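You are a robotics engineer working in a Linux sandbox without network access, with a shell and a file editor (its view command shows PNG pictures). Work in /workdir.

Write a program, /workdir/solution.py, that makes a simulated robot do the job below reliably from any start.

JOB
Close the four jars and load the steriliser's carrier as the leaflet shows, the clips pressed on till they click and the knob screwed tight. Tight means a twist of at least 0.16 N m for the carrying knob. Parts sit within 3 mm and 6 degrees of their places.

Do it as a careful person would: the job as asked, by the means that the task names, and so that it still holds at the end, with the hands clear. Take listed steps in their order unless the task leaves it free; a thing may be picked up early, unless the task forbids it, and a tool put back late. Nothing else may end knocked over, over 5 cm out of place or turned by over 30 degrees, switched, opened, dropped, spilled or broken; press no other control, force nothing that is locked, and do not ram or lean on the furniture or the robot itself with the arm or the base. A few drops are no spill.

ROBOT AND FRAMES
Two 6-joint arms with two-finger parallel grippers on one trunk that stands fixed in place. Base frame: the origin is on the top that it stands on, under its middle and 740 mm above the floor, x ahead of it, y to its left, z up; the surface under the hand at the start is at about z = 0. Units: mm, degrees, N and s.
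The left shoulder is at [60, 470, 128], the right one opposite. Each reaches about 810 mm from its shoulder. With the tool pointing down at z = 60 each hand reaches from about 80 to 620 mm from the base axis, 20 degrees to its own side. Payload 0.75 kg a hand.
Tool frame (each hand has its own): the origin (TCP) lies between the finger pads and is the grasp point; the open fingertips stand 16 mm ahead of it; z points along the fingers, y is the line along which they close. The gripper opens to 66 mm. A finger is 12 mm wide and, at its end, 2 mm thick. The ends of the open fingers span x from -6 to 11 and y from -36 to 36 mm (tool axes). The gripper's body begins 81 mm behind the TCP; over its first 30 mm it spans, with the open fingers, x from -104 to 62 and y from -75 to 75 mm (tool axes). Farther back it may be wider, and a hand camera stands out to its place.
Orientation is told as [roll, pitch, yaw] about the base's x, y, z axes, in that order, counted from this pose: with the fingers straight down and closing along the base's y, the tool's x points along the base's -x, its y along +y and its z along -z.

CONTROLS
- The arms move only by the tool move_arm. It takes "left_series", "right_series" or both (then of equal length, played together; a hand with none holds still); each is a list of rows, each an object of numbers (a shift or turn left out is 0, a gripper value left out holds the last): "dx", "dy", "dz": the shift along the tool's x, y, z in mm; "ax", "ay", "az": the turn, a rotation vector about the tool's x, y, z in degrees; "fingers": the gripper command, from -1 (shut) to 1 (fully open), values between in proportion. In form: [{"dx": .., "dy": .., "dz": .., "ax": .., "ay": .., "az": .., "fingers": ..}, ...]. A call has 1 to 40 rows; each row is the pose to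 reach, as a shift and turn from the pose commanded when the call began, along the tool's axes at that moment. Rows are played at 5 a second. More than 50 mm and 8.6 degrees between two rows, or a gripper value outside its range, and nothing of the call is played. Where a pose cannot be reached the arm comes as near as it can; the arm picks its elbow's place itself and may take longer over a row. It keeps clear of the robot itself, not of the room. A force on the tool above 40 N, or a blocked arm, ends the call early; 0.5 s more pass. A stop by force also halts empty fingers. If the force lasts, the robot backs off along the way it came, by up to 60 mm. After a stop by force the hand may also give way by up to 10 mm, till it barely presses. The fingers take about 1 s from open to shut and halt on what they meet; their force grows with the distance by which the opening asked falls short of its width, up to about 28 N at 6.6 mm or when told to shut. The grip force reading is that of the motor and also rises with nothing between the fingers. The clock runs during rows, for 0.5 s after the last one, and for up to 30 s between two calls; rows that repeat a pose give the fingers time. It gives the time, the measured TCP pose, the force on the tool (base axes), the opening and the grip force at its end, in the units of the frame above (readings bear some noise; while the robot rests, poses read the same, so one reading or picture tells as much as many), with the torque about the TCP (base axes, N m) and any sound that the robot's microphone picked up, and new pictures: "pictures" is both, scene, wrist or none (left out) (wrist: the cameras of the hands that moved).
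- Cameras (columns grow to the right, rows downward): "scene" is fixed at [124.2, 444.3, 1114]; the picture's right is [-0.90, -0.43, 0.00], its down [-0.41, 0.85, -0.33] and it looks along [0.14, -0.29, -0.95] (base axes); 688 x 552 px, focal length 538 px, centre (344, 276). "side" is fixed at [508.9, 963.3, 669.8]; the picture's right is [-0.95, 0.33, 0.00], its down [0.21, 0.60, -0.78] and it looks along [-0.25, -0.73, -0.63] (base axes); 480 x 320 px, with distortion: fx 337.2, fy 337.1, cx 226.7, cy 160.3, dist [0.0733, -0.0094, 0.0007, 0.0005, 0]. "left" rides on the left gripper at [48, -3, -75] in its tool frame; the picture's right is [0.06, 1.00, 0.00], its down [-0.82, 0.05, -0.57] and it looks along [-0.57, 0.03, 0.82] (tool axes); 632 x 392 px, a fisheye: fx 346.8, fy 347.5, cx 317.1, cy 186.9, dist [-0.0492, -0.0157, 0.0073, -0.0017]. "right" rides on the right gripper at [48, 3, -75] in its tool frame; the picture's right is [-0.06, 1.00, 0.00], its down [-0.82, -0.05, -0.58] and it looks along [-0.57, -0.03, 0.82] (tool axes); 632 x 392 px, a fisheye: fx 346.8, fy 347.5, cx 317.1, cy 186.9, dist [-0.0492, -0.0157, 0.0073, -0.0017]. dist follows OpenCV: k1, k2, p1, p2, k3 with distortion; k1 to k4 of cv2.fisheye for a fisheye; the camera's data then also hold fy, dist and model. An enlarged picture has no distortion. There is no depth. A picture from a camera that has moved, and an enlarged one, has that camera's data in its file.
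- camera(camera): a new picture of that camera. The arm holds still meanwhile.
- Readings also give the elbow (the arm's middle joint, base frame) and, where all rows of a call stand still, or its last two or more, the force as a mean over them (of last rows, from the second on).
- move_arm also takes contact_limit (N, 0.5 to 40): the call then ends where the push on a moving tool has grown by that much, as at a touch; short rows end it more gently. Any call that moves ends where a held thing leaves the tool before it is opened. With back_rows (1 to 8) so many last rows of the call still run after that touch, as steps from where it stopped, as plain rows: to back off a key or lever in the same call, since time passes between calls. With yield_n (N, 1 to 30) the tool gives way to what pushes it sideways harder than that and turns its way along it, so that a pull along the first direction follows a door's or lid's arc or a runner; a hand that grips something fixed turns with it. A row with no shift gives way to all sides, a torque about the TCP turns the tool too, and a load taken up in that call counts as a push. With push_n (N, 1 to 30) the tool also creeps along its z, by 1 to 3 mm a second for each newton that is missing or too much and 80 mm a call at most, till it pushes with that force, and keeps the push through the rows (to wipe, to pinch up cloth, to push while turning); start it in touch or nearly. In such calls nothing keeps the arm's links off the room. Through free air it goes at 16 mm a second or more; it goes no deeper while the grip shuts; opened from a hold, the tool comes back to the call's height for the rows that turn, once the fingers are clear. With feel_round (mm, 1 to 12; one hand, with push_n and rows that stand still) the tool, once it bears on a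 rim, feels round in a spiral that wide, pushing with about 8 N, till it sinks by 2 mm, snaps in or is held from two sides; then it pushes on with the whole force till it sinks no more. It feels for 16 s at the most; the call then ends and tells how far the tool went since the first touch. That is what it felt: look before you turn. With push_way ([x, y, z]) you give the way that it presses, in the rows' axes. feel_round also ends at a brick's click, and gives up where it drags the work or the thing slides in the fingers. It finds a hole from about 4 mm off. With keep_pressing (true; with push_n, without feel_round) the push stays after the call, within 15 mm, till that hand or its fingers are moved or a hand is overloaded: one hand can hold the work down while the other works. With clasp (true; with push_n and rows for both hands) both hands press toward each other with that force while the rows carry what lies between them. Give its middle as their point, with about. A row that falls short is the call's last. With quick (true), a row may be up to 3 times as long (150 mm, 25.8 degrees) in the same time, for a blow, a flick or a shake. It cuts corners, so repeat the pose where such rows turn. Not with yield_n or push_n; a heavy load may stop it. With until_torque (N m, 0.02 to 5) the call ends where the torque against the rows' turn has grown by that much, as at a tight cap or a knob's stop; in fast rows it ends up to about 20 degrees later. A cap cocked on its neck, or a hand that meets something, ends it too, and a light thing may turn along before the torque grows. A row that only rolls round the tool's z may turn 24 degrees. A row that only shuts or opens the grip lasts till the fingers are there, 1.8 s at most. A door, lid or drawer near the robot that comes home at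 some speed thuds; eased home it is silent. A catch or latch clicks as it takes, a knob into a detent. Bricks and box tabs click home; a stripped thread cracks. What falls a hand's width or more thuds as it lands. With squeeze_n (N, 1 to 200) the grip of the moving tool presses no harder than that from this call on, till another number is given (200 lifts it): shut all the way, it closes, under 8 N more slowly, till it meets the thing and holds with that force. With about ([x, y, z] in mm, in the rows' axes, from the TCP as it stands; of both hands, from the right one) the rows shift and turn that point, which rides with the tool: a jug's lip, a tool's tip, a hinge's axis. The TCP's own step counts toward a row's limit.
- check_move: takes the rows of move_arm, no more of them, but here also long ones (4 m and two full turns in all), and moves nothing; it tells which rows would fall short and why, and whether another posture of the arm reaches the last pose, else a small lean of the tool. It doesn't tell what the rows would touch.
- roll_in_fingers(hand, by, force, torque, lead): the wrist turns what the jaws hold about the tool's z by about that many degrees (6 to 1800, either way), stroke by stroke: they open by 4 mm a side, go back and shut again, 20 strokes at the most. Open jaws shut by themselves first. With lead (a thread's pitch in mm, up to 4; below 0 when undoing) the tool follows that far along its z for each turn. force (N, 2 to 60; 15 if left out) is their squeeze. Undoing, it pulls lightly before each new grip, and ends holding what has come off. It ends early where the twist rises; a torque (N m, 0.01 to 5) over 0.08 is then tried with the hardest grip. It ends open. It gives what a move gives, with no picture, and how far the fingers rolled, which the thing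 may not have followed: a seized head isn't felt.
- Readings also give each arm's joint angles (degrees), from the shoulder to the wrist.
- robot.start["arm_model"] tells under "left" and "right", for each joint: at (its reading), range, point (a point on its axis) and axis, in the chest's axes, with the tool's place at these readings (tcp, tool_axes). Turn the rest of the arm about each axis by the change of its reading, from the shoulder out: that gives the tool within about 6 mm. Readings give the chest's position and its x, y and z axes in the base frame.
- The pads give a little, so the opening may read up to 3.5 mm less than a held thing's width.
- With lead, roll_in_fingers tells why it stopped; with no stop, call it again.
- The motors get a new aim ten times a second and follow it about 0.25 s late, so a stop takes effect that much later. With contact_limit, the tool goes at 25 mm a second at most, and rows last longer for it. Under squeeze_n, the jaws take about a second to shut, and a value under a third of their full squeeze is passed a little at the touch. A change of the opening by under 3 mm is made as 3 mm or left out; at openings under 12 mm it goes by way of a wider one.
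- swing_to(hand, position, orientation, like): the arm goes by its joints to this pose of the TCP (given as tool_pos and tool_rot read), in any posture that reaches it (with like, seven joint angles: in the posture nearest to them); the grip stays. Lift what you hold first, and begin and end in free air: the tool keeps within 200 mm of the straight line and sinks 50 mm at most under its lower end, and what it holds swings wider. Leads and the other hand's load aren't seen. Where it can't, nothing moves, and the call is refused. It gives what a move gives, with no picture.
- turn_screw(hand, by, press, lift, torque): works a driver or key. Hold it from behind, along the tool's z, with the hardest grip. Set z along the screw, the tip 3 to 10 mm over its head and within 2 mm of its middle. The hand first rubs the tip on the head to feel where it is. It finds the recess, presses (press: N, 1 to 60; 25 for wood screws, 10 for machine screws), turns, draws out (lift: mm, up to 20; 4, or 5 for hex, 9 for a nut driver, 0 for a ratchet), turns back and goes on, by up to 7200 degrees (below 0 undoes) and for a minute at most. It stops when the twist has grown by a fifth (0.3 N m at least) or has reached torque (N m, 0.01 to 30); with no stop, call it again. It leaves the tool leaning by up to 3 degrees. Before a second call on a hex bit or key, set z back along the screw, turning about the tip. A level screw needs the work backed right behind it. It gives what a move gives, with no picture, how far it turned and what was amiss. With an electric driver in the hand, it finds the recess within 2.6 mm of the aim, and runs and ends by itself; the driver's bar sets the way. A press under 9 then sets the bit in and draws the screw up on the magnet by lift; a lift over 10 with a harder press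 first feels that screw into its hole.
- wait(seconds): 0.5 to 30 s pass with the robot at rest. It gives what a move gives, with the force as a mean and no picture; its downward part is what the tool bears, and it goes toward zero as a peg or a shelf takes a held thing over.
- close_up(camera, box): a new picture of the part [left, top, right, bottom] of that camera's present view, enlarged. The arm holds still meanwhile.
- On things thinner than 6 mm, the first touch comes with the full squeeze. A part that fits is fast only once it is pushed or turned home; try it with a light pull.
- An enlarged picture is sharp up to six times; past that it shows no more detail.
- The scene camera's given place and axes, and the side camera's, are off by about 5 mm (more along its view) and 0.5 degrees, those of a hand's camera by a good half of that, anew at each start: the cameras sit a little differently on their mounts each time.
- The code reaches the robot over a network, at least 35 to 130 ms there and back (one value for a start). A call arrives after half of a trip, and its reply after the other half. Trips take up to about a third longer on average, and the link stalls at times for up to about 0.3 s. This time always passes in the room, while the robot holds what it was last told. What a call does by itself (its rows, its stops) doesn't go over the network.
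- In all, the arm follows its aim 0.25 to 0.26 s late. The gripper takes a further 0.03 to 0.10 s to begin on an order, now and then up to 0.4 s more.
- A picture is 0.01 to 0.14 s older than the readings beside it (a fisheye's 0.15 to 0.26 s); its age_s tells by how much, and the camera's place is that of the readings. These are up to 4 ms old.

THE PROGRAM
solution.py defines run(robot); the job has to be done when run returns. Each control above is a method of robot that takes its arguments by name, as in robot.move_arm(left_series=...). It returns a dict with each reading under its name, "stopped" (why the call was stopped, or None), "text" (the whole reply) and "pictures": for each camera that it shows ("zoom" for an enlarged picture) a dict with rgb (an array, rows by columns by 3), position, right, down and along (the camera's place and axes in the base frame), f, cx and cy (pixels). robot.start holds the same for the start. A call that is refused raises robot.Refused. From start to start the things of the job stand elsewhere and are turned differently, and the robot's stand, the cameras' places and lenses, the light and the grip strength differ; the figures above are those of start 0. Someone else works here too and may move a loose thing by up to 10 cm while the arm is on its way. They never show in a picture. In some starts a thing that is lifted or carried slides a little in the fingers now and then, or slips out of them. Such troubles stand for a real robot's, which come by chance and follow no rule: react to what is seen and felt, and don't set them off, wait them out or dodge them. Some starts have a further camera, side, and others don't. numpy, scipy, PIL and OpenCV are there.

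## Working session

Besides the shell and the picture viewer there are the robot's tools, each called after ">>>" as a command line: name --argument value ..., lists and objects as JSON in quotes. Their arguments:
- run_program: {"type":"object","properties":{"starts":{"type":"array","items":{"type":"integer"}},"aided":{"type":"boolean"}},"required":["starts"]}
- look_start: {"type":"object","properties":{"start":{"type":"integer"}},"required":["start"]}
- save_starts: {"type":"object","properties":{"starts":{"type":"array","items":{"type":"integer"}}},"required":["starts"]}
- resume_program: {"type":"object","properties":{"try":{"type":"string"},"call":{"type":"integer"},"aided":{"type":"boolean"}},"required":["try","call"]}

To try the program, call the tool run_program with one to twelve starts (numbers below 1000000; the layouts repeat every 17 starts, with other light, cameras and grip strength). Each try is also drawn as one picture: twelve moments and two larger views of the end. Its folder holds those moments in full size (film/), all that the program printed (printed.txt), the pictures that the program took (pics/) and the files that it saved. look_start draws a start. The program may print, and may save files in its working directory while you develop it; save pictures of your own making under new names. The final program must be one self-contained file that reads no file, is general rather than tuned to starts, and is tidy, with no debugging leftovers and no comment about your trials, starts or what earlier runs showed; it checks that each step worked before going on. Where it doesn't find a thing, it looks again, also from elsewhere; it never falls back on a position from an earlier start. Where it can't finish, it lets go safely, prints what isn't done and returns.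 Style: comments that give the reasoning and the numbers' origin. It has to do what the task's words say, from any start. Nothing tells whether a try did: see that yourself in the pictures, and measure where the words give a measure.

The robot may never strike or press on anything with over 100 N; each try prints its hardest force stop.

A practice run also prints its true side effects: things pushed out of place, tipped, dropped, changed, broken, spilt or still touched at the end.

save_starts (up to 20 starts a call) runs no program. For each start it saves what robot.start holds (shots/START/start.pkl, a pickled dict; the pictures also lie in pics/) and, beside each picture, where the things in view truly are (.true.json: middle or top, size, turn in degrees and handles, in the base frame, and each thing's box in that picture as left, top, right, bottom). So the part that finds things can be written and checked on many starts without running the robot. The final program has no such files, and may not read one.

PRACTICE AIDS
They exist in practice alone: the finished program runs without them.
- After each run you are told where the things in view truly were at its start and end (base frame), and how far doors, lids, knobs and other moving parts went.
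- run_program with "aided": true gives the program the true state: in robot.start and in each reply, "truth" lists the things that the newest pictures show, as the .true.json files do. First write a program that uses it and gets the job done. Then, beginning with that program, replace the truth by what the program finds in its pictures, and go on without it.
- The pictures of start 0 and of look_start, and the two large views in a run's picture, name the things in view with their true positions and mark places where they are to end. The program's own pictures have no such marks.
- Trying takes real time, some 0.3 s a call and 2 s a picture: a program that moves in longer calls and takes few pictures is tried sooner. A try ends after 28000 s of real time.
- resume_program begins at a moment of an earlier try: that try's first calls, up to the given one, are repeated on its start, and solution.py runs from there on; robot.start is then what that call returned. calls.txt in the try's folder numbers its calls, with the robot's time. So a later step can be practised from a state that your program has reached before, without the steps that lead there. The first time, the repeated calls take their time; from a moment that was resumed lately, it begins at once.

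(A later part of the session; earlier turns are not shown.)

```bash
cd /workdir; cat src/i_plan.py src/j_hands.py
```

```text
# ---------------------------------------------------------------------------------------------
# Ways to hold each thing, and which of them the arms can use
# ---------------------------------------------------------------------------------------------

UP = np.array([0.0, 0.0, 1.0])
TIP, TIP_HALF = np.array([3.25, 0.0, 16.0]), 5.0    # the middle and half width of the fingertips' edge


class Grip:
    """The tool's pose on a thing and the width that it meets there.

    Its cost is added to a plan's; some grips only serve to shift a thing, not to seat it. With
    others the fingers are in the way, and the thing has to drop the last millimetres. A light,
    thin part may be met askew, by any of the angles in skews: the closing fingers turn it straight.
    """

    def __init__(self, pose, width, cost=0.0, seats=True, drop=0.0, skews=(0,)):
        self.pose, self.width, self.cost, self.seats, self.drop, self.skews = pose, width, cost, seats, drop, skews
        self.opening = min(FULL_OPENING, width + 13 + max(skews) / 10)

    def swivelled(self, poses, skew):
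        """The thing's poses, turned about the upright through the fingertips."""
        tips = np.moveaxis(apply(poses @ self.pose, [TIP])[..., 0, :], -1, 0)
        return shift(*tips) @ turn("z", skew) @ shift(*-tips) @ poses


def pinch(height, tilt, depth=0.0):
    """Fingers that close along y and reach depth beyond the point at this height on the z axis.

    They lean by tilt; above 0 the camera is on the upper side.
    """
    return shift(0, 0, height) @ turn("y", 180 + tilt) @ shift(0, 0, depth) @ shift(*-TIP)


def pinch_above(floor, tilt):
    """A pinch for low things: the tip's lower corner is at floor, 3 mm beyond the z axis at most."""
    sin, cos = np.sin(np.radians(tilt)), np.cos(np.radians(tilt))
    return shift(-np.clip(tilt / 10, -2, 2) * cos, 0, floor + TIP_HALF * abs(sin)) @ pinch(0, tilt)


def touch(height, tilt):
    """Fingertips that press, with their lower corners, on a level at this height."""
    sin, cos = np.sin(np.radians(tilt)), np.cos(np.radians(tilt))
    return shift(-np.sign(tilt) * TIP_HALF * cos) @ pinch(height + TIP_HALF * abs(sin), tilt)


def seal_grips():
    """A ring squashes when it is gripped across, so it is taken by its tab or by its wall."""
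    # The camera is on the ring's side of the tab, and the hand leans away from the ring if at all.
    grips = [Grip(shift(35.5 + tilt / 40) @ pinch_above(-0.5, tilt), 10) for tilt in (0, 10, 20, 30, 40)]
    # At the wall, the inner finger comes down on the jar's lip, which stands 4 mm above the seat.
    return grips + [Grip(turn("z", around) @ shift(25.85) @ turn("z", side) @ pinch_above(1.5, tilt), 5.5, 0.5, drop=2.5)
                    for around in range(30, 360, 30) for side in (90, -90) for tilt in (0, 15, -15, 30, -30)]


def clip_grips():
    sides = turn("z", [0, 180])     # the camera may be on either side
    # By the ends of the block, 3 mm from the bar. At 45 degrees this takes a lying clip and stands it up.
    grips = []
    for angle in (0, 20, 45, 60):
        sin, cos = np.sin(np.radians(angle)), np.cos(np.radians(angle))
        tip = shift(0, -min(angle / 22, 5.5 - TIP_HALF * cos), 4 + TIP_HALF * sin) @ turn("z", 90)
        grips += [Grip(tip @ side @ pinch(0, tilt), 26.2, 0.2, tilt >= -20, skews=(0, 10, -10))
                  for side, tilt in zip(sides, (angle, -angle))]
    tilts = (0, 15, -15, 30, -30, 42, -45)
    # Standing, by the sides of the block.
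    grips += [Grip(pinch_above(2, tilt), 14) for tilt in tilts]
    # Lying, across the bar and the block, or from the open side by a leg.
    lying, skews = turn("x", -90), (0, 15, -15, 30, -30)
    grips += [Grip(lying @ shift(0, -5.2) @ side @ pinch_above(-5, tilt), 10.4, 0, False, skews=skews)
              for side in sides for tilt in tilts]
    grips += [Grip(lying @ shift(x, 13) @ turn("z", 90) @ side @ pinch_above(-5, way * tilt), 3.5, 0.6, False, skews=skews)
              for x in (-31.5, 31.5) for side, way in zip(sides, (1, -1)) for tilt in (30, 42, 52)]
    return grips


class Handling:
    """How a kind of thing is moved.

    turns are those about its z axis after which it is the same. It first meets its seat at the
    height mouth above it, and may be set down on the way in the poses of rests.
    """

    def __init__(self, grips, turns, mouth, rests):
        self.grips, self.turns, self.mouth, self.rests = grips, turn("z", turns), mouth, rests
        self.lift = mouth + 10      # so far it is lifted straight out of a place


ROUND, TILTS = np.arange(0, 360, 15), (0, 10, -10, 20, -20, 30, -30, 40, -40)
YAWS = turn("z", np.arange(0, 360, 30))
JAR_HANDLING = Handling(
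    # It hangs plumb from its flange. A lying jar is held at its middle, where its weight has no lever.
    [Grip(pinch(74.5, tilt, 10), 57.2) for tilt in TILTS]
    + [Grip(pinch(42, tilt, 10), 51.4, 0.3, False) for tilt in (45, -45, -60, 90, -90)],
    ROUND, RING_TOP - JAR_FOOT, [np.eye(4)])
HANDLING = {
    **{kind: JAR_HANDLING for kind in JARS},
    SEAL: Handling(seal_grips(), [0], 4, YAWS),
    # The tips stay above the underside of the rim, which comes to lie on the seal.
    LID: Handling([Grip(pinch_above(8, tilt), 57) for tilt in (*TILTS, -50)], ROUND, 7, [np.eye(4)]),
    CLIP: Handling(clip_grips(), [0, 180], 23.4, [*(YAWS @ CLIP_ON_SIDE[0]), *(YAWS[:6] @ CLIP_ON_LEGS[0])]),
    # The wrist's roll turns the knob, so the tool's axis runs through it and leans as little as it can.
    KNOB: Handling([Grip(shift(0, 0, 26) @ turn("y", 180 + tilt), 36, min(abs(tilt) / 25, 0.8), abs(tilt) <= 20)
                    for tilt in (*TILTS, 3, -3, 6, -6, 15, -15, -52)], ROUND, STUD_TOP - WASHER_TOP, [np.eye(4)]),
    THERMOMETER: Handling([Grip(pinch(176, tilt, 6), 16.6, 0.3) for tilt in (0, 25, -25)]
                          + [Grip(pinch(150, tilt, 8), 14.6, 0.5 * (tilt < 0) - 0.3 * (tilt / 40) ** 2)
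                             for tilt in (45, 60, 75, -45, -60, -75)], ROUND, TUBE_TOP - FLOOR, []),
}
BACK_OFF = shift(0, 0, -28)     # this far back along the fingers, the open hand is clear of any thing


def posture_cost(arm, tools):
    """How awkward these tool poses are for the arm. The risk of one more move counts as 1."""
    joints = arm.solve(tools)
    _, _, elbow, forearm, wrist, roll = np.moveaxis(joints, -1, 0)
    room = np.minimum(elbow - JOINT_LOW[2], np.min(np.minimum(joints - JOINT_LOW, JOINT_HIGH - joints), -1))
    cost = (0.3 * ((180 - lean(tools)) / 40) ** 2 + 0.4 * np.exp(-np.abs(room) / 6)
            + 0.15 * (forearm / 90) ** 2 + 0.04 * (roll / 160) ** 2 + 0.3 * np.exp(-np.abs(wrist - JOINT_LOW[4]) / 15))
    return np.where(room > 0, cost, np.inf)


def stance_cost(arm, tools, opening, lift, blocks=None):
    """The cost of taking or leaving a thing with the tool at these poses, all of one grip."""
    cost = np.maximum(posture_cost(arm, tools), posture_cost(arm, shift(0, 0, lift) @ tools))
    able = np.isfinite(cost)
    if blocks is not None and able.any():
        # The fingertips may come right down to what the thing lies on, hence the 3 mm.
        passed = shift(0, 0, 3) @ np.array([tools[able], tools[able] @ BACK_OFF, shift(0, 0, lift) @ tools[able]])
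        joints = arm.solve(passed)
        gaps = arm_clearance(arm, joints, hand_balls(opening), blocks, 20).min(0)
        crowding = 0.5 * np.exp(-arm_clearance(arm, joints[0], hand_balls(opening)[24:], blocks, 20).clip(0) / 6)
        cost[able] += np.where((gaps > 1.5) & arm.allows(joints[1]), crowding, np.inf)
    return cost


def turn_costs(arm, handling, grip, poses, blocks, picking=False):
    """The cost of a grip for each of its skews, each of a thing's poses and each of its turns."""
    return np.array([stance_cost(arm, grip.swivelled(poses[:, None] @ handling.turns, skew) @ grip.pose,
                                 grip.opening, handling.lift, blocks) + grip.cost / 2 + abs(skew) / 40
                     for skew in (grip.skews if picking else [0])])


def grip_costs(arms, handling, poses, blocks=None, picking=False):
    """For each of a thing's poses, each arm and each grip, the cost at the best of its turns."""
    return np.moveaxis([[turn_costs(arm, handling, grip, poses, blocks, picking).min((0, 2))
                         for grip in handling.grips] for arm in arms], 2, 0)


def best_turn(arm, thing, grip, pose, blocks, picking=False):
    """Of the poses in which the thing is the same, the one that suits the arm best, and the skew."""
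    handling = HANDLING[thing.kind]
    costs = turn_costs(arm, handling, grip, pose[None], blocks, picking)[:, 0]
    if not np.isfinite(costs.min()):
        raise Trouble(f"the {arm.side} hand has no room for the {thing.kind.name}")
    skew, best = np.unravel_index(costs.argmin(), costs.shape)
    return pose @ handling.turns[best], grip.skews[skew]


def free_spots(blocks):
    """Places on the table with room for any of the things and the fingers, and how crowded they are."""
    spots = grid(np.arange(110, 540, 40), np.arange(-440, 441, 40), [0])
    room = beside(spots[:, :1], spots[:, 1:2], np.array(blocks).T).min(1)
    return spots[room > 55], 0.6 * np.exp(-(room[room > 55] - 55) / 25)


def plan(arms, thing, seat, blocks, seat_blocks, failures):
    """The first move of the cheapest way to a seat: arm, grip, and where to (None for the seat).

    Where no one grip will do, the thing is set down on the table on the way, up to three times.
    Obstacles are checked only at those stops that the cheapest way comes to use. failures holds
    the pairs of arm and grip that have gone wrong; others get their turn first.
    """
    handling = HANDLING[thing.kind]
    poses = np.array([thing.pose, seat])
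    costs = np.vstack([grip_costs(arms, handling, poses[:1], blocks, picking=True),
                       1.5 * grip_costs(arms, handling, poses[1:], seat_blocks)])
    costs[1] += [0 if grip.seats else np.inf for grip in handling.grips]
    costs += [[0.2 * failures.count((arm, grip)) ** 2 for grip in handling.grips] for arm in arms]
    crowding = np.zeros(2)
    if np.min(costs[0] + costs[1]) > 1 and len(handling.rests):
        spots, crowded = free_spots(blocks)
        stops = (shift(*spots.T)[:, None] @ np.array(handling.rests)).reshape(-1, 4, 4)
        poses, costs = np.vstack([poses, stops]), np.vstack([costs, grip_costs(arms, handling, stops) + 0.05])
        costs[2:] += np.tile(clear_of_table(handling), (len(spots), 1))[:, None]
        crowding = np.append(crowding, np.repeat(crowded, len(handling.rests)))
    unchecked = np.isfinite(costs) & (np.arange(len(poses)) > 1)[:, None, None]
    while True:
        remaining = np.where(np.arange(len(poses)) == 1, 0, np.inf)
        for _ in range(4):
            onward = costs + (remaining + crowding)[:, None, None]
            totals = 1 + costs + onward.min(0)
            remaining = np.minimum(remaining, totals.min((1, 2)))
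        if not np.isfinite(remaining[0]):
            raise Trouble(f"no arm can bring the {thing.kind.name} to its place")
        way, moves = [0], []
        while way[-1] != 1:
            moves.append(np.unravel_index(totals[way[-1]].argmin(), totals.shape[1:]))
            way.append(onward[:, moves[-1][0], moves[-1][1]].argmin())
        doubtful = [(a, g, stop) for (a, g), *ends in zip(moves, way, way[1:]) for stop in ends if unchecked[stop, a, g]]
        if not doubtful:
            log('plan',[(arms[a].side,int(g),round(180-float(lean(poses[n]@handling.grips[g].pose))),poses[n][:2,3].round().tolist()) for (a,g),n in zip(moves,way[1:])],round(remaining[0],2))  # DEV
            return arms[moves[0][0]], handling.grips[moves[0][1]], None if way[1] == 1 else poses[way[1]]
        for a, g, stop in doubtful:
            # Checking the next best stops along with it takes hardly longer.
            batch = np.append(np.argsort(np.where(unchecked[:, a, g], onward[:, a, g], np.inf))[:25], stop)
            batch = batch[unchecked[batch, a, g]]
            if len(batch):
                costs[batch, a, g] = turn_costs(arms[a], handling, handling.grips[g], poses[batch], blocks)[0].min(1)
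                unchecked[batch, a, g] = False


def clear_of_table(handling):
    """For each rest and grip, 0 if the hand stays above the table and else an endless cost."""
    tools = shift(0, 0, 3) @ np.array(handling.rests)[:, None] @ handling.turns
    return np.transpose([np.where(clearance(carried(tools @ grip.pose, hand_balls(grip.opening)), []).max(1) > 1.5,
                                  0, np.inf) for grip in handling.grips])


# ---------------------------------------------------------------------------------------------
# Taking things and putting them down
# ---------------------------------------------------------------------------------------------

def vantage(arm, tool, points, balls, blocks, pillars, mask, rolls):
    """The posture in free air, close to this tool pose, from which the camera best sees the points.

    mask is the camera's view with the fingers, and what they hold, marked as hidden.
    """
    aside, back, up, inward, roll = grid([0, 12, 25, 40, 60, 80], [0, 30, 55], [0, 15, 35, 60, 90, 120], [0, 35], rolls).T
    home = unit((SHOULDERS[arm.side] - tool)[:2, 3])
    tools = shift(*np.outer(home, inward), up) @ tool @ turn("z", roll) @ shift(aside, 0, -back)
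    postures = arm.solve(tools)
    gaps = arm_clearance(arm, postures, balls, blocks, 14)
    able = arm.allows(postures) & (gaps > 4)
    if not able.any():
        raise Trouble(f"the {arm.side} hand has no room to look")
    cameras, points = arm.camera(postures[able]), points[::len(points) // 60 + 1]
    seen = (mask.shows(mask.at(np.eye(4)).pixels(apply(inverse(cameras), points)), 12)
            & [unobstructed(points, camera[:3, 3], pillars) for camera in cameras]).mean(1)
    # A grazing view tells little about the distance.
    grazing = np.maximum(0.55 - unit(cameras[:, :3, 3] - points.mean(0))[:, 2], 0)
    costs = length(tools[:, :3, 3] - tool[:3, 3]) / 450 + np.abs(roll) / 900 + (14 - gaps) / 25
    return postures[able][np.argmax(seen - grazing - costs[able])]


class Load:
    """A thing in a hand. held is its pose in the tool frame, width the opening that it left."""

    PIVOT = TIP - [0, 0, 6]     # the middle of what the pads touch

    def __init__(self, arm, thing, grip, held):
        self.arm, self.thing, self.grip, self.held, self.width = arm, thing, grip, held, arm.opening
        self.handling = HANDLING[thing.kind]
        self.origin = self.pose

    @property
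    def pose(self):
        return self.arm.tool() @ self.held

    def balls(self):
        points = apply(self.held, self.thing.kind.points[::4])
        return np.vstack([hand_balls(self.width), np.column_stack([points, np.full(len(points), 2)])])

    def masked(self, view):
        """The view without the held thing; a seal hides only what lies behind its ring."""
        if self.thing.kind is SEAL:
            for part in turn("z", np.arange(0, 360, 20)):
                view.hide(apply(self.pose @ part, grid([21.5, 29.5], [-5, 5], [0, 4])), 2)
            view.hide(apply(self.pose, grid([26, 40], [-6, 6], [0, 4])), 2)
        else:
            view.hide(apply(self.pose, self.thing.kind.points), 4)
        return view

    def look(self, usual, spread, wide):
        """Fit the thing in a picture of the hand, and tell whether it is there.

        Much of it is hidden by the fingers, and a free fit would wander along the line of sight.
        So it is held to the usual doubt, unless the wide one clearly fits better.
        """
        arm, self.thing.pose = self.arm, self.pose
        view = arm.picture(self.thing.points, 40)
        shape = self.thing.shape_from(view.eye)
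        view = view.at(inverse(arm.tool()) @ view.pose)
        fits = []
        for reach, doubt in ((1, usual), (spread, wide)):
            swings = [turn(axis, times * size) for axis, size in zip("yz", doubt[4:]) for times in (0, -1, 1, -2, 2)]
            guesses = shift(*self.PIVOT) @ np.array(swings) @ shift(*-self.PIVOT) @ self.held
            fits.append(locate(shape, view, guesses, about(self.PIVOT, self.held, doubt), reach, 1,
                               np.eye(3)[:, [0, 2, 1]], centred=True))
        fit = fits[int(fits[1].score > fits[0].score + 0.06)]
        log('in hand',self.thing.kind.name,gap(fit.pose,self.held),'score %.2f %.2f seen %.2f'%(fits[0].score,fits[1].score,fit.seen),'open',arm.opening,'WIDE %s'%'!' if fit is fits[1] else gap(fits[1].pose,self.held));show(view,shape,fit.pose)  # DEV
        if fit.score > 0.4:
            self.held = fit.pose
        return fit.score > 0.4

    def check(self):
        """See whether the thing has slid along the pads, swung on them or slipped out."""
        if abs(self.arm.opening - self.width) > 4 or not self.look([0.4, 0.3, 0.4, 0.4, 1, 0.5], 10, [4, 1, 4, 2, 6, 3]):
            raise Trouble(f"the {self.thing.kind.name} is no longer held as it was")


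class Hands(Bench):
    """Moves one thing at a time, and measures it with the hand camera at every step."""

    def __init__(self, robot):
        super().__init__(robot)
        self.load = None

    def pillars(self, thing):
        """What may stand between a camera and the thing that it looks at."""
        return [(*other.pose[:2, 3], 27, other.points[:, 2].max()) for other in self.all(*JARS, LID)
                if lean(other.pose) < 10 and length((other.pose - thing.pose)[:2, 3]) > 20]

    def masked(self, view, thing):
        """The view without the load, and without the clips that lie higher than the thing."""
        for clip in self.all(CLIP):
            if clip.middle[2] > thing.middle[2] + 5 and not (self.load and self.load.thing is clip):
                view.hide(clip.points, 4)
        return self.load.masked(view) if self.load else view

    def fit(self, arm, thing, spread, settled=False):
        """Fit the thing within spread mm of where it is thought to be, in a new picture.

        The height of a settled thing is known, which counts where only a part of it is in sight.
        """
        view = arm.picture(thing.points, 30 + 2 * spread)
        view = self.masked(view, thing)
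        shape, pillars = thing.shape_from(view.eye), self.pillars(thing)
        yaws = [0] if lean(thing.pose) < 10 and thing.kind not in (SEAL, CLIP, CARRIER) else [0, -spread / 2, spread / 2]
        guesses = [nudge(thing.pose, [0, 0, z, 0, 0, yaw]) for z in ([0] if settled else [0, -2, 2]) for yaw in yaws]
        pivot = apply(thing.pose, [shape.edges[:, POINT].mean(0)])[0]
        doubt = [spread, spread, 0.8, 0.5, 0.5, 4] if settled else [3, 3, 2, 1.5, 1.5, 4]
        fit = locate(shape, view, guesses, about(pivot, thing.pose, doubt), spread, max(0.7, spread / 10),
                     pillars=pillars, centred=settled)
        log('measure',thing.kind.name,'moved',gap(fit.pose,thing.pose),'score %.2f seen %.2f'%(fit.score,fit.seen));show(view,shape,fit.pose,pillars)  # DEV
        return fit

    def measure(self, arm, thing, spread, settled=False):
        """The thing's pose. Where it isn't found at once, it is looked for farther round."""
        for reach in (spread, 2 * spread + 4):
            fit = self.fit(arm, thing, reach, settled)
            if fit.score > thing.kind.enough[1] and fit.seen > 0.2:
                return fit.pose
        raise Lost(thing)

    def go_to(self, arm, tool):
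        self.go_by_joints(arm, arm.solve(tool))

    def go_by_joints(self, arm, posture):
        arm.go(route(arm, posture, *self.bulk(arm)))

    def bulk(self, arm):
        """The balls that ride with this hand, and the blocks that they have to keep clear of."""
        if self.load:
            return self.load.balls(), self.blocks(self.load.thing)
        return hand_balls(arm.opening), self.blocks()

    def look_at(self, arm, thing, tool, spread, settled=False):
        """Measure a thing from close to this tool pose."""
        mask = arm.without_fingers(arm.lens, arm.opening)
        points = apply(thing.pose, thing.shape_from((tool @ arm.mount)[:3, 3] + 60 * UP).edges[:, POINT])
        # An empty hand may also roll its camera round to a better side.
        mask, rolls = (self.load.masked(mask), [0]) if self.load else (mask, [0, 90, -90, 180])
        self.go_by_joints(arm, vantage(arm, tool, points, *self.bulk(arm), self.pillars(thing), mask, rolls))
        return self.measure(arm, thing, spread, settled)

    def take(self, arm, thing, grip, blocks):
        """Grip the thing and lift it out of its place."""
        self.use(arm)
        arm.set_fingers(grip.opening)
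        thing.pose, skew = best_turn(arm, thing, grip, thing.pose, blocks, picking=True)
        thing.pose = self.look_at(arm, thing, grip.swivelled(thing.pose, skew) @ grip.pose, 14)
        tool = grip.swivelled(thing.pose, skew) @ grip.pose
        self.go_to(arm, tool @ BACK_OFF)
        arm.settle(tool @ shift(0, 0, -22), TIP, -tool[:3, 2], 1.5)
        # Someone may have moved it since, so one last look before the fingers go down round it.
        fit = self.fit(arm, thing, 1.5, settled=True)
        if fit.seen > 0.3 and fit.score < 0.6 * thing.kind.enough[1]:
            raise Lost(thing)
        try:
            self.close_in(arm, tool)
        except Trouble:
            self.open_up(arm, grip.opening)
            raise
        arm.set_fingers(0)
        load = Load(arm, thing, grip, inverse(arm.tool()) @ tool @ inverse(grip.pose))
        log('gripped',arm.opening,arm.reply[arm.side+'_finger_force'],'skew',skew,'off',to_six(load.held@grip.pose))  # DEV
        # The closing fingers centre the thing, and square it to their pads.
        if not max(1, grip.width - 6) < arm.opening < grip.width + 6 or not load.look([0.6, 2, 0.6, 0.7, 0.7, 3], 4, [2, 2, 2, 3, 3, 5]):
            self.open_up(arm, grip.opening)
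            raise Trouble(f"the {thing.kind.name} was missed")
        self.load = load
        self.lift(load.handling.lift)

    @staticmethod
    def close_in(arm, tool):
        """Bring the open fingers round a thing in one go if they can, since rocking may push it away."""
        for short in (8, 0):
            arm.advance(tool @ shift(0, 0, -short), catch_up=True)
            log('  in',short,arm.miss(tool @ shift(0, 0, -short), TIP))  # DEV
            arm.check_free(tool @ shift(0, 0, -short), TIP, 6)
        if length(arm.miss(tool, TIP)) > 1.6:
            arm.settle(tool, TIP, -tool[:3, 2], 1.3)

    def lift(self, height):
        arm = self.load.arm
        arm.go(arm.line(shift(0, 0, height) @ arm.tool()), pace=10)

    def carry(self, place, blocks, hosts=()):
        """Bring the load to just above its place. Tells the tool's pose for it at the place.

        Of the hosts that the load is to sit on, the first that shows is measured from nearly the
        same posture, so that what errors the arm has left cancel out.
        """
        load, arm = self.load, self.load.arm
        lift = shift(0, 0, load.handling.lift)
        place, _ = best_turn(arm, load.thing, load.grip, place, blocks)
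        for host in hosts:
            try:
                pose = self.look_at(arm, host, lift @ place @ inverse(load.held), 3, settled=True)
            except Lost:
                if host is hosts[-1]:
                    raise
                continue
            place = shift(*apply(pose @ inverse(host.pose), [place[:3, 3]])[0] - place[:3, 3]) @ place
            host.pose[:2, 3] = pose[:2, 3]
            break
        self.go_to(arm, lift @ place @ inverse(load.held))
        load.check()
        return place @ inverse(load.held)

    def lower(self, tool, mouth, to=-1.5):
        """Lower the load through the mouth of its place; tells how far above the place it stopped."""
        arm, foot = self.load.arm, self.load.held[:3, 3]
        arm.settle(shift(0, 0, mouth + 3) @ tool, foot, UP, (0.6, 0.6, 2.0))
        for height in np.linspace(mouth + 3, to, int((mouth + 3 - to) / 10) + 2)[1:]:
            stopped = arm.advance(shift(0, 0, height) @ tool)
            log('  down',round(height,1),arm.miss(tool, foot),arm.reply[arm.side+'_wrist_force'],arm.reply['stopped'],arm.reply.get('heard'))  # DEV
            if stopped:
                raise Trouble(f"the {arm.side} arm was stopped: {stopped}")
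            # The arm gives by about 1 mm for each newton, so lagging by 7 mm means a light touch.
            if arm.miss(tool, foot)[2] > height + 7:
                break
        return arm.miss(tool, foot)[2]

    @staticmethod
    def open_up(arm, opening):
        arm.set_fingers(opening)
        arm.go(arm.line(arm.tool() @ BACK_OFF), pace=10)

    def let_go(self):
        load, self.load = self.load, None
        load.thing.pose = load.pose
        self.open_up(load.arm, load.grip.opening)

    def put_back(self):
        """Free the hand: the place that the load came from is known to have room for it."""
        load, arm = self.load, self.load.arm
        arm.set_fingers(0)
        if arm.opening < load.width - 4:
            self.load, load.thing.pose = None, load.pose
            raise Lost(load.thing)
        tool = load.origin @ inverse(load.held)
        self.go_to(arm, shift(0, 0, load.handling.lift) @ tool)
        self.lower(tool, load.handling.mouth, 0)
        self.let_go()

    def set_down(self):
        """As a last resort, lower the load straight down till something bears it."""
        arm = self.load.arm
        drop = apply(self.load.pose, self.load.thing.kind.points)[:, 2].min() + 3
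        arm.follow(arm.line(shift(0, 0, -drop) @ arm.tool()), pace=5, learn=False, contact_limit=8)
        self.let_go()

    def reach_over(self, arm, tools, opening, blocks, costs=0):
        """Choose the handiest of these tool poses, and bring the hand to just above it."""
        costs = stance_cost(arm, tools, opening, 18, blocks) + costs
        if not np.isfinite(costs.min()):
            raise Trouble(f"the {arm.side} hand has no room")
        arm.set_fingers(opening)
        self.go_to(arm, shift(0, 0, 18) @ tools[costs.argmin()])
        return tools[costs.argmin()]
```

```bash
cd /workdir; cat src/k_job.py; cat dev/rec.py; cat dev/lib.py; cat dev/k2.py; cat dev/sub.py
```

```text
# ---------------------------------------------------------------------------------------------
# The job
# ---------------------------------------------------------------------------------------------

# The knob drops 3.5 mm over its stud before the thread begins; it sinks by 1.25 mm a turn.
THREAD, PITCH = 8.5, 1.25
TIGHT = 0.42    # N m as read: twice what is asked, with the wrist's friction on top


class Seat:
    """A place for one thing, given in the carrier's frame. In a stack it is centred on the seat below."""

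    def __init__(self, kind, local, below=None):
        self.kind, self.local, self.below, self.thing = kind, local, below, None

    @property
    def stack(self):
        return [self.below.thing, *self.below.stack] if self.below else []

    def pose(self, carrier):
        pose = carrier.pose @ self.local
        if self.below:
            pose[:2, 3] = self.below.thing.pose[:2, 3]
        return pose

    def miss(self, thing, carrier):
        """A thing's shift from this seat along the seat's axes, and its turn about the upright."""
        local = inverse(self.pose(carrier)) @ thing.pose
        return local[:3, 3], wrap(bearing(local[:3, 0]), 360 / len(HANDLING[self.kind].turns))


def leaflet_steps():
    """The leaflet's steps in their order, each a list of seats that may be filled in any order.

    Its view from above, with the tube at the top, gives each jar's ring and each seal's tab, and
    has all clips lie crosswise.
    """
    stacks = []
    for jar, ring, tab in zip(JARS, (135, 45, 225, 315), (135, 45, 45, 135)):
        foot, stack = turn("z", ring) @ shift(RING_RADIUS, 0, JAR_FOOT) @ turn("z", -ring), [None]
        for kind, height, yaw in ((jar, 0, 0), (SEAL, 77, tab), (LID, 74.1, 0), (CLIP, 91.1, 0)):
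            stack.append(Seat(kind, foot @ shift(0, 0, height) @ turn("z", yaw), stack[-1]))
        stacks.append(stack[1:])
    return [*map(list, zip(*stacks)), [Seat(KNOB, shift(0, 0, WASHER_TOP))], [Seat(THERMOMETER, shift(0, TUBE_Y, FLOOR))]]


def askew(tools, direction):
    """A cost for fingers that do not close along this direction."""
    return 2 * np.sin(np.radians(bearing(tools[:, :3, 1]) - bearing(direction))) ** 2


def all_round(pose, make, *arguments):
    """The tool poses that make() gives for each tilt, at each turn about the pose's z axis."""
    height, *rest = arguments
    return ((pose @ turn("z", ROUND))[:, None] @ np.array([make(height, tilt, *rest) for tilt in TILTS])).reshape(-1, 4, 4)


class Job(Hands):
    SPARE_TRIES = 8     # for each step of the leaflet

    def __init__(self, robot):
        super().__init__(robot)
        self.steps = leaflet_steps()
        self.failures = []      # (thing, arm, grip) of the moves that went wrong
        self.move = None
        self.tight = False

    @property
    def carrier(self):
        return self.all(CARRIER)[0]

    @property
    def seated(self):
        return [seat.thing for step in self.steps for seat in step if seat.thing]

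    def loose(self, kind):
        return [thing for thing in self.all(kind) if thing not in self.seated]

    # ----- one thing

    def choose(self, seats):
        """The next thing and its seat: as few things as possible should have to change hands."""
        things = list(dict.fromkeys(thing for seat in seats for thing in self.loose(seat.kind)))
        handling = HANDLING[seats[0].kind]
        places = np.array([seat.pose(self.carrier) for seat in seats])
        at_things = grip_costs(self.arms, handling, np.array([thing.pose for thing in things]))
        costs = np.minimum(at_things[:, None] + 1.5 * grip_costs(self.arms, handling, places), 4).min(3)
        for (i, thing), (j, seat) in itertools.product(enumerate(things), enumerate(seats)):
            costs[i, j] += 1e3 * (thing.kind is not seat.kind) + 2 * sum(failed is thing for failed, *_ in self.failures)
            # One that lies askew on a seat has to be seen to before another is put there.
            costs[i, j] -= 100 * (length((thing.pose - places[j])[:2, 3]) < 35)
        pairs = zip(*optimize.linear_sum_assignment(costs.min(2)))
        i, j = min(pairs, key=lambda pair: np.min(costs[pair] + [arm in self.parked for arm in self.arms]))
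        return things[i], seats[j]

    def fetch(self, thing, seat):
        """Get the thing into a grip that can seat it, by way of the table where it needs another."""
        for _ in range(6):
            under = [other for other in self.seated if length((other.pose - thing.pose)[:2, 3]) < 20]
            here, there = self.blocks(thing, *under), self.blocks(thing, *seat.stack)
            self.move = thing, None, None
            arm, grip, stop = plan(self.arms, thing, seat.pose(self.carrier), here, there,
                                   [failure[1:] for failure in self.failures])
            self.move = thing, arm, grip
            self.take(arm, thing, grip, here)
            if stop is None:
                return
            self.lower(self.carry(stop, here), 0)
            self.let_go()
        raise Trouble(f"the {thing.kind.name} does not get to its place")

    def put_in(self, seat):
        """Lower the load into its seat. Where it lands on the rim, it is lifted and aimed anew."""
        load = self.load
        hosts = [thing for thing in (*seat.stack, self.carrier) if thing.kind is not LID]   # glass hardly shows
        for _ in range(3):
            tool = self.carry(seat.pose(self.carrier), self.blocks(load.thing, *seat.stack), hosts)
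            self.cur=(tool,seat);snap(self)  # DEV
            mouth = load.handling.mouth
            if seat.kind is KNOB:
                if self.lower(tool, mouth, THREAD - 4) < mouth + 2 and self.start_thread(tool):
                    return tool
            elif self.lower(tool, mouth, load.grip.drop - 1.5) < max(0.6 * mouth, load.grip.drop + 4.5):
                return tool
            load.arm.go(load.arm.line(shift(0, 0, load.handling.lift) @ tool), pace=10)
        raise Trouble(f"the {seat.kind.name} does not go in")

    def fill(self, thing, seat):
        self.fetch(thing, seat)
        arm = self.load.arm
        tool = self.put_in(seat)
        self.let_go()
        if seat.kind is KNOB:
            thing.pose = shift(0, 0, THREAD) @ seat.pose(self.carrier)
        else:
            thing.pose = self.look_at(arm, thing, tool, 5)
            offset, _ = seat.miss(thing, self.carrier)
            log('LET GO',thing.kind.name,*seat.miss(thing,self.carrier),lean(thing.pose));truth(thing.kind.name,thing.middle)  # DEV
            # A seal or a clip stands high, and may lean, until it is pressed; the tube has some play.
            high, leaning = (7, 9) if seat.kind in (SEAL, CLIP, THERMOMETER) else (4.5, 3.5)
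            if length(offset[:2]) > 4.5 or abs(offset[2]) > high or lean(thing.pose) > leaning:
                raise Trouble(f"the {thing.kind.name} sits askew")
        if seat.kind is SEAL:
            self.press_seal(arm, thing, seat, tool)
        if seat.kind is CLIP:
            self.press_clip(arm, thing, seat, tool)
        seat.thing = thing
        log('PLACED',thing.kind.name,*seat.miss(thing,self.carrier),lean(thing.pose),'t',arm.reply['t']);truth(thing.kind.name,thing.middle);snap(self)  # DEV

    # ----- seals and clips

    def press(self, arm, thing, seat, top, opening, direction, forces):
        """Press with the fingertips on the thing's top, harder step by step; tells if it snapped."""
        flat = shift(*thing.pose[:2, 3], seat.pose(self.carrier)[2, 3]) @ turn("z", bearing(direction))
        tools = all_round(flat, touch, top)
        tool = self.reach_over(arm, tools, opening, self.blocks(thing, *seat.stack), askew(tools, direction))
        arm.settle(shift(0, 0, 8) @ tool, TIP, UP, (0.8, 0.8, 2))
        arm.advance(shift(0, 0, -2) @ tool)
        for force in forces:
            log('  press',arm.miss(tool,TIP),arm.reply[arm.side+'_wrist_force'],arm.reply['stopped'],arm.reply.get('heard'))  # DEV
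            if arm.reply["stopped"] or arm.reply.get("heard"):
                break
            arm.bear_down(force)
        log('  press',arm.miss(tool,TIP),arm.reply[arm.side+'_wrist_force'],arm.reply['stopped'],arm.reply.get('heard'))  # DEV
        snapped = "snap" in (arm.reply.get("heard") or "")
        arm.go(arm.line(shift(0, 0, 20) @ tool), pace=10)
        return snapped

    def square_seal(self, arm, seal, seat):
        """Pinch seal and flange together. That centres the seal, and the jar is turned with its tab."""
        axis = shift(*seal.pose[:2, 3] / 2 + seat.below.thing.pose[:2, 3] / 2, JAR_FOOT)
        tools = all_round(axis, pinch, 74.5, 2)
        on_tab = askew(tools, seal.pose[:3, 0]) < 0.4       # within 27 degrees of it
        tool = self.reach_over(arm, tools, FULL_OPENING, self.blocks(seal, *seat.stack),
                               np.where(on_tab, np.inf, askew(tools, seal.pose[:3, 2])))
        arm.settle(tool, TIP, UP, (1.2, 1.2, 1.3))
        arm.set_fingers(0)
        _, yaw = seat.miss(seal, self.carrier)
        arm.advance(axis @ turn("z", -yaw) @ inverse(axis) @ tool)
        seal.pose = axis @ turn("z", -yaw) @ inverse(axis) @ seal.pose
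        self.open_up(arm, FULL_OPENING)

    def press_seal(self, arm, seal, seat, tool):
        """A seal rests on the lip's chamfer until it is pushed down on both sides, with some 10 N."""
        for done in range(4):
            if lean(seal.pose) > 2.2 or abs(seat.miss(seal, self.carrier)[1]) > 2.5:
                self.square_seal(arm, seal, seat)
                seal.pose = self.look_at(arm, seal, tool, 4)
            self.press(arm, seal, seat, 4, 50, seal.pose[:3, 2], [9, 9])
            seal.pose = self.look_at(arm, seal, tool, 4)
            log('PRESSED',*seat.miss(seal,self.carrier),lean(seal.pose));truth('seal',seal.middle)  # DEV
            if lean(seal.pose) < 1.3 + 0.4 * done and abs(seat.miss(seal, self.carrier)[1]) < 2.5 + 0.5 * done:
                return
        raise Trouble("the seal does not lie flat")

    def press_clip(self, arm, clip, seat, tool):
        """Press till it snaps. It cannot be shifted afterwards, so it has to sit true before."""
        seal = seat.stack[1]
        for _ in range(3):
            # The jar has 2 mm of play in its ring, and the clip may have pushed it.
            fit = self.fit(arm, seal, 3, settled=True)
            if fit.score > 0.5 and fit.seen > 0.25:
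                seat.below.thing.pose[:2, 3] = seal.pose[:2, 3] = fit.pose[:2, 3]
            offset, yaw = seat.miss(clip, self.carrier)
            log('CLIP',offset,yaw,lean(clip.pose))  # DEV
            if abs(offset[1]) > 2 or abs(yaw) > 3:
                raise Trouble("the clip sits askew")
            # The robot ends a push at 40 N.
            if self.press(arm, clip, seat, 10.4, 0, clip.pose[:3, 1], [4] * 10):
                clip.pose = seat.pose(self.carrier)
                return
            arm.set_fingers(50)
            clip.pose = self.look_at(arm, clip, tool, 5)
        raise Trouble("the clip does not snap on")

    # ----- the knob

    @staticmethod
    def stroke(arm, tool):
        """The readings between which the wrist rolls the knob.

        A leaning tool tips its pads as it rolls, and is rolled only as far as keeps that under 11 degrees.
        """
        tilt = 180 - lean(tool)
        if tilt < 11:
            return -150, 150
        half = np.degrees(np.arcsin(np.sin(np.radians(11)) / np.sin(np.radians(tilt))))
        return np.clip(arm.solve(tool)[5] + [-half, half], -160, 160)

    @staticmethod
    def twist(arm):
        """The torque on the wrist's last joint. Its friction makes up about 0.05 N m of it."""
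        return abs(arm.read_pose(arm.reply)[:3, 2] @ arm.reply[arm.side + "_wrist_torque"])

    def screw(self, arm, last):
        """Roll the gripped knob on to this reading of the wrist; tells whether it has come tight."""
        while last - arm.joints[5] > 8:
            # With 14 N the pads slip at about 0.35 N m, which spares the thread when the knob seats.
            arm.set_fingers(0, 14)
            for part in np.diff(np.linspace(arm.aim[5], last, int((last - arm.aim[5]) / 100) + 2)):
                stopped = arm.roll(part, 15, until_torque=0.15)
                log('  roll',arm.joints[5].round(1),round(self.twist(arm),2),arm.tool()[:3,3],arm.reply[arm.side+'_wrist_force'],stopped,arm.reply.get('heard'))  # DEV
                if stopped or self.twist(arm) > 0.2:
                    break
            else:
                return False
            # The soft wrist gives 0.16 N m a degree, so single degrees dose the last twist.
            arm.set_fingers(0)
            for _ in range(12):
                stopped = arm.roll(1, 2)
                log('  tighten',arm.joints[5].round(1),round(self.twist(arm),2),stopped,arm.reply.get('heard'))  # DEV
                if stopped:
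                    raise Trouble(f"the {arm.side} arm was stopped: {stopped}")
                if self.twist(arm) > TIGHT:
                    return True
        return False

    def start_thread(self, tool):
        """Give the knob a first turn, and try with a pull of some 5 N whether the thread has taken."""
        arm = self.load.arm
        arm.roll(min(120, self.stroke(arm, tool)[1] - arm.aim[5]), 12, until_torque=0.25)
        before = arm.tool()
        arm.follow(arm.line(shift(0, 0, 8) @ before), pace=4, learn=False)
        log('PULL',arm.tool()[2,3]-before[2,3],arm.reply[arm.side+'_wrist_force'],arm.opening)  # DEV
        return arm.tool()[2, 3] - before[2, 3] < 4

    def tighten_knob(self):
        """Screw the knob down stroke by stroke, with the hand following it."""
        seat, handling = self.steps[4][0], HANDLING[KNOB]
        knob, place, blocks = seat.thing, seat.pose(self.carrier), self.blocks(seat.thing)
        costs = grip_costs(self.arms, handling, place[None], blocks)[0] + [2 * grip.cost for grip in handling.grips]
        best = np.unravel_index(costs.argmin(), costs.shape)
        arm, grip = self.arms[best[0]], handling.grips[best[1]]
        self.use(arm)
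        arm.set_fingers(grip.opening)
        tool = best_turn(arm, knob, grip, place, blocks)[0] @ grip.pose
        knob.pose[:2, 3] = self.look_at(arm, knob, tool, 4, settled=True)[:2, 3]
        tool = shift(*(knob.pose - place)[:2, 3]) @ tool
        first, last = self.stroke(arm, tool)
        log('KNOB',arm.side,180-lean(tool),first,last,(knob.pose-place)[:3,3])  # DEV
        felt = 0
        for done in range(int(2 * THREAD / PITCH * 360 / (last - first))):
            # Tipped pads may bind, so a twist has to be felt again in the middle of a stroke.
            roll = (first + last) / 2 if felt else first
            start = arm.tool(np.append(arm.solve(shift(0, 0, knob.pose[2, 3] - WASHER_TOP) @ tool)[:5], roll))
            if done:
                arm.go([np.append(arm.joints[:5], roll)])
            else:
                self.go_to(arm, start @ BACK_OFF)
                arm.go(arm.line(start), pace=10)
            arm.settle(start, [0, 0, 0], UP, (0.8, 0.8, 2))
            felt = felt + 1 if self.screw(arm, last) else 0
            knob.pose[2, 3] = max(WASHER_TOP, knob.pose[2, 3] - PITCH * (arm.joints[5] - roll) / 360)
            arm.set_fingers(grip.opening)
            if felt == 2:
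                self.open_up(arm, grip.opening)
                log('TIGHT',done,knob.pose[:3,3],'t',arm.reply['t'])  # DEV
                knob.pose = self.look_at(arm, knob, tool, 4)
                log('TIGHT',knob.pose[:3,3]);snap(self)  # DEV
                if knob.pose[2, 3] > WASHER_TOP + 3.5:
                    raise Trouble("the knob is stuck above its washer")
                self.tight = True
                return
        raise Trouble("the knob does not come tight")

    # ----- the whole job

    def attempt(self, action, tries):
        """Do something, and after each trouble put things in order and try again."""
        trouble = None
        for _ in range(tries):
            try:
                self.recover(trouble)
                return action()
            except Trouble as new:
                print("Trouble:", new)
                log('TROUBLE',new,_tb.format_exc().splitlines()[-6:-1:2]);snap(self)  # DEV
                trouble = new
                if self.move:
                    self.failures.append(self.move)
                    self.move = None
        raise trouble

    def recover(self, trouble):
        """Free the hand, and find what has been lost."""
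        if self.load:
            self.put_back()
        if not isinstance(trouble, Lost):
            return
        if trouble.thing in (self.carrier, *self.seated):
            self.follow_carrier()
        else:
            self.things.remove(trouble.thing)
            self.lost.append(trouble.thing)
            self.survey([trouble.thing.kind], [trouble.thing.middle * [1, 1, 0]])

    def follow_carrier(self):
        """Find the carrier where it has been pushed to; what stands in it has gone along."""
        self.clear_view()
        pose = self.carrier.pose
        for spread, step, yaws in ((120, 4, np.arange(-40, 41, 4)), (4, 0.8, [0, -2, 2])):
            view = self.close_up(apply(pose, CARRIER.points * (1 + spread / 107)))
            fit = locate(CARRIER_SHAPE, view, pose @ turn("z", yaws), [8, 8, 1, 0.2, 0.2, 5], spread, step)
            pose = levelled(fit.pose)
        log('carrier now',gap(pose,self.carrier.pose),fit.score)  # DEV
        if fit.score < 0.4:
            raise Lost(self.carrier)
        move = pose @ inverse(self.carrier.pose)
        for thing in (self.carrier, *self.seated):
            thing.pose = move @ thing.pose

    def fill_next(self, step):
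        seats = [seat for seat in step if seat.thing is None]
        if not any(self.loose(seat.kind) for seat in seats):
            self.survey([seat.kind for seat in seats])
            if not any(self.loose(seat.kind) for seat in seats):
                raise Trouble(f"no {seats[0].kind.name} is to be found")
        self.fill(*self.choose(seats))
        self.move, self.failures = None, []

    def work(self):
        for step in self.steps:
            while any(seat.thing is None for seat in step):
                self.attempt(functools.partial(self.fill_next, step), self.SPARE_TRIES)
            if step[0].kind is KNOB and not self.tight:
                self.attempt(self.tighten_knob, 3)

    def withdraw(self):
        """Set down what a hand still holds, and fold both arms away."""
        for action in (self.put_back, self.set_down):
            if self.load:
                try_to(action)
        for arm in self.arms:
            try_to(self.park, arm)

    def undone(self):
        names = [seat.kind.name for step in self.steps for seat in step if seat.thing is None]
        return ([f"{name} not in place ({names.count(name)})" for name in dict.fromkeys(names)]
                + ["knob not tight"] * (not self.tight))


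def try_to(action, *arguments):
    try:
        action(*arguments)
    except Trouble as trouble:
        print("Gave up:", trouble)


def run(robot):
    job = Job(robot)
    try_to(lambda: (job.attempt(job.set_up, 3), job.work()))
    job.withdraw()
    if job.undone():
        print("Not done:", "; ".join(job.undone()))
    else:
        print("The jars are closed and the carrier is loaded.")




# ---- development harness (not part of the solution)
import pickle as _pk, time as _tm, traceback as _tb
np.set_printoptions(suppress=True,precision=2,linewidth=220)
def _strip(r):
    if not isinstance(r,dict): return r
    r=dict(r)
    if r.get('pictures'): r['pictures']={k:{a:b for a,b in v.items() if a!='rgb'} for k,v in r['pictures'].items()}
    return r
class _Rec:
    def __init__(s,robot):
        s._r=robot;s.start=robot.start;s.Refused=robot.Refused;s.calls=[];s.truth=robot.start.get('truth')
    def __getattr__(s,name):
        f=getattr(s._r,name)
        def g(**k):
            try: r=f(**k)
            except s.Refused as e:
                s.calls.append((name,k,('refused',str(e))));log('REFUSED',name,str(e)[:300]);raise
            s.calls.append((name,k,_strip(r)))
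            if r.get('truth'): s.truth=r['truth']
            return r
        return g
_out=None;_rec=None;_t0=_tm.time();SAVE={}
def log(*a):
    global _out
    if _out is None: _out=open('out.txt','w')
    print(f'[{len(_rec.calls)+_base if _rec else 0}]',*a,file=_out,flush=True)
def show(view,shape,pose,pillars=(),tag=''):
    im=view.rgb.copy();e,c,fr=shape.outline(view,pose,pillars)
    for u,f in zip(view.pixels(apply(pose,e[:,:3])),fr):
        if np.all(np.abs(u)<5000): cv2.circle(im,(int(u[0]*8),int(u[1]*8)),10 if f else 6,(255,0,255) if f else (0,255,255),-1,cv2.LINE_AA,3)
    cv2.putText(im,f'{len(_rec.calls)+_base} {tag}',(5,30),0,1,(255,255,0),2)
    global _n;_n+=1
    cv2.imwrite(f'v{len(_rec.calls)+_base:04d}_{_n:03d}.jpg',im[...,::-1])
    SAVE.setdefault('views',[]).append((len(_rec.calls)+_base,pack(view),pose,pillars))
def pack(view): return dict(view.__dict__,layers={},rgb=cv2.imencode('.png',view.rgb)[1],hidden=np.packbits(view.hidden))
_n=0;_base=0
def snap(job):
    K={id(k):k.name for k in KINDS};T={id(t):i for i,t in enumerate(job.things)}
    class P(_pk.Pickler):
        def persistent_id(s,o):
            if isinstance(o,Kind): return ('kind',o.name)
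            if isinstance(o,_Rec): return ('robot',)
            if isinstance(o,Handling): return ('handling',next(k.name for k in HANDLING if HANDLING[k] is o))
            if isinstance(o,type) and o.__name__ in globals() and globals()[o.__name__] is o: return ('class',o.__name__)
        def reducer_override(s,o):
            if type(o).__name__ in('Arm','View','Thing','Lead','Job','Hands','Seat','Grip','Load'): return (object.__new__,(type(o),),{k:v for k,v in o.__dict__.items() if k!='layers'})
            return NotImplemented
    with open(f's{len(_rec.calls)+_base:04d}.snap','wb') as f: P(f).dump(job)
def restore(run,call):
    global _base;_base=call
    class U(_pk.Unpickler):
        def persistent_load(s,p): return _rec if p[0]=='robot' else globals()[p[1]] if p[0]=='class' else (lambda k:HANDLING[k] if p[0]=='handling' else k)(next(k for k in KINDS if k.name==p[1]))
    job=U(open(f'/workdir/runs/{run}/s{call:04d}.snap','rb')).load()
    for v in [job.scene]+[a.lens for a in job.arms]: v.layers={}
    return job
def truth(name,near):
    ts=[t for t in (_rec.truth or []) if name.split()[-1] in t['name']]
    if ts: t=min(ts,key=lambda t:length(np.array(t['centre'])-near));log('   truth',t['name'],t['centre'],t['yaw'],t['tilt'],t['foot_top_z'])
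_run=run
def run(robot):
    global _rec
    _rec=_Rec(robot)
    try: _run(_rec)
    except Exception:
        log(_tb.format_exc());print(_tb.format_exc()[-400:])
    finally:
        log('real time',round(_tm.time()-_t0),'cpu',round(_tm.process_time()))
        _pk.dump((_strip(robot.start),_rec.calls,SAVE),open('rec.pkl','wb'))
_fresh=_run
def _run(robot):
    if robot.start['t']<1: return _fresh(robot)
    import glob
    for run_,call in RESUME:
        b=restore(run_,call)
        if abs(max(a.reply['t'] for a in b.arms)-robot.start['t'])<12: break
    else: raise RuntimeError('no snap %s'%robot.start['t'])
    for a in b.arms: a.__dict__.setdefault('sides',None)
    b.move=None
    if 'resumed' in globals(): return resumed(b)
    try_to(b.work);b.withdraw();print(b.undone())
import pickle,glob,sys,time,os
from PIL import Image
exec(''.join(open(f).read() for f in sorted(glob.glob('/workdir/src/[a-z]_*.py'))))
np.set_printoptions(suppress=True,precision=2,linewidth=220)
def load(d): return pickle.load(open(d+'/rec.pkl','rb'))
def rpy(p,r):
    T=shift(*p);T[:3,:3]=Rotation.from_euler('xyz',r,degrees=True).as_matrix();return T@FINGERS_DOWN
def dots(view,P,im=None,sc=1,col=(255,0,0),r=1):
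    if im is None: im=cv2.resize(view.rgb,None,fx=sc,fy=sc,interpolation=cv2.INTER_CUBIC)
    sc=im.shape[1]/view.rgb.shape[1]
    for u in view.pixels(P):
        if np.all(np.abs(u)<5000): cv2.circle(im,(int((u[0]+.5)*sc*8-4),int((u[1]+.5)*sc*8-4)),int(8*r),col,-1,cv2.LINE_AA,3)
    return im
def sheet(ims,f,cols,w=None):
    if w: ims=[cv2.resize(i,(w,int(i.shape[0]*w/i.shape[1])),interpolation=cv2.INTER_AREA) for i in ims]
    H=max(i.shape[0] for i in ims);W=max(i.shape[1] for i in ims);o=np.zeros((H*((len(ims)-1)//cols+1),W*cols,3),np.uint8)
    for k,i in enumerate(ims): o[k//cols*H:k//cols*H+i.shape[0],k%cols*W:k%cols*W+i.shape[1]]=i if i.ndim==3 else i[...,None]
    Image.fromarray(o).save(f)
def stitched(S):
    v=View(S['scene']);big=np.zeros((552*3,688*3,3),np.uint8);c=v.centre*3
    for t in S['tiles']:
        w=View(t);k=3*v.focal[0]/w.focal[0];x,y=np.rint((c-k*w.centre)/3).astype(int).clip(0)
        g=v.rgb[y:y+184,x:x+229].mean()/w.rgb.mean()
        cv2.warpAffine(np.clip(w.rgb*g,0,255).astype(np.uint8),np.array([[k,0,c[0]-k*w.centre[0]],[0,k,c[1]-k*w.centre[1]]]),big.shape[1::-1],big,cv2.INTER_LINEAR,cv2.BORDER_TRANSPARENT)
    return View(dict(S['scene'],rgb=big,f=v.focal[0]*3,cx=c[0],cy=c[1]))
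def log(*a): print(*a)
SAVE={}
def views(run):
    out=[]
    for call,d,pose,pil in load('/workdir/runs/'+run)[2]['views']:
        v=object.__new__(View);v.__dict__.update(d);v.rgb=cv2.imdecode(d['rgb'],1);v.layers={}
        v.hidden=np.unpackbits(d['hidden'])[:v.rgb.shape[0]*v.rgb.shape[1]].reshape(v.rgb.shape[:2])>0
        out.append((call,v,pose,pil))
    return out
import json
def pic(f):
    d=json.load(open(f+'.json'));d['rgb']=np.array(Image.open(f+'.png').convert('RGB'));return d
def loadsnap(f):
    class U(pickle.Unpickler):
        def persistent_load(s,p): return None if p[0]=='robot' else globals()[p[1]] if p[0]=='class' else (lambda k:HANDLING[k] if p[0]=='handling' else k)(next(k for k in KINDS if k.name==p[1]))
    job=U(open(f,'rb')).load()
    for v in [job.scene]+[a.lens for a in job.arms]: v.layers={}
    return job
def show(*a,**k): pass
exec(open('dev/lib.py').read())
VV={c:(v,p) for c,v,p,_ in views('031_start24')}
def mk(zc=170.5,zs=55.8,rf=7.0,foot=False):
    rb,rc=7.25,8.5
    parts=[lathe((0,zs,UNSEEN),(rb,zs,OUTLINE),(rb,160,OUTLINE),(rb,161,UNSEEN),step=2.5),
      lathe((0,zc,UNSEEN),(rc,zc,OUTLINE),(rc,183.3,OUTLINE),(7.9,184,OUTLINE),(0,184,UNSEEN),step=1.5)]
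    if foot: parts.append(lathe((0,0,UNSEEN),(rf,0,OUTLINE),(rf,zs-4,OUTLINE),(rf,zs-3,UNSEEN),step=2.5))
    return Shape(*parts)
v49,p49=VV[1049];v52=VV[1052][0];v52=v52.at(v49.pose);v52.hidden=v52.hidden*False
v49=v49.at(v49.pose)
cases=[(VV[1045][0],shift(618.7,-144.1,4.4),False),(v49,p49,False),(v52,p49,True)]
def fit(sh,v,p):
    G=[p@shift(0,0,150+z)@turn('x',a)@turn('y',b)@shift(0,0,-150) for z in(0,-2,2,-4,4) for a in(0,-1,1) for b in(0,-1,1)]
    return locate(sh,v,G,about(apply(p,[[0,0,150]])[0],p,[3,3,3,2,2,2]),2,.5,v.pose[:3,:3],keep=6)
for zc in (169,170,171,172): print(zc,[round(fit(mk(zc,foot=f),v,p).score,2) for v,p,f in cases])
ims=[]
for v,p,ft in cases:
    sh=mk(foot=ft);f=fit(sh,v,p);print(f.score,gap(f.pose,p))
    e,_,fr=sh.outline(v,f.pose);ims.append(dots(v,apply(f.pose,e[:,:3]),sc=2,col=(0,0,255)))
sheet([ims[0][250:1150,350:950],ims[1][250:1150,350:950],ims[2][:900,664:]],'/tmp/m.png',3)
def sub(f,a,b,n=1):
    f='/workdir/src/'+f
    s=open(f).read();assert s.count(a)>=1,(f,a);open(f,'w').write(s.replace(a,b) if n==0 else s.replace(a,b,n))
def cut(f,a,b,new):
    f='/workdir/src/'+f
    s=open(f).read();i=s.index(a);j=s.index(b,i) if b else len(s);open(f,'w').write(s[:i]+new+s[j:])
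```

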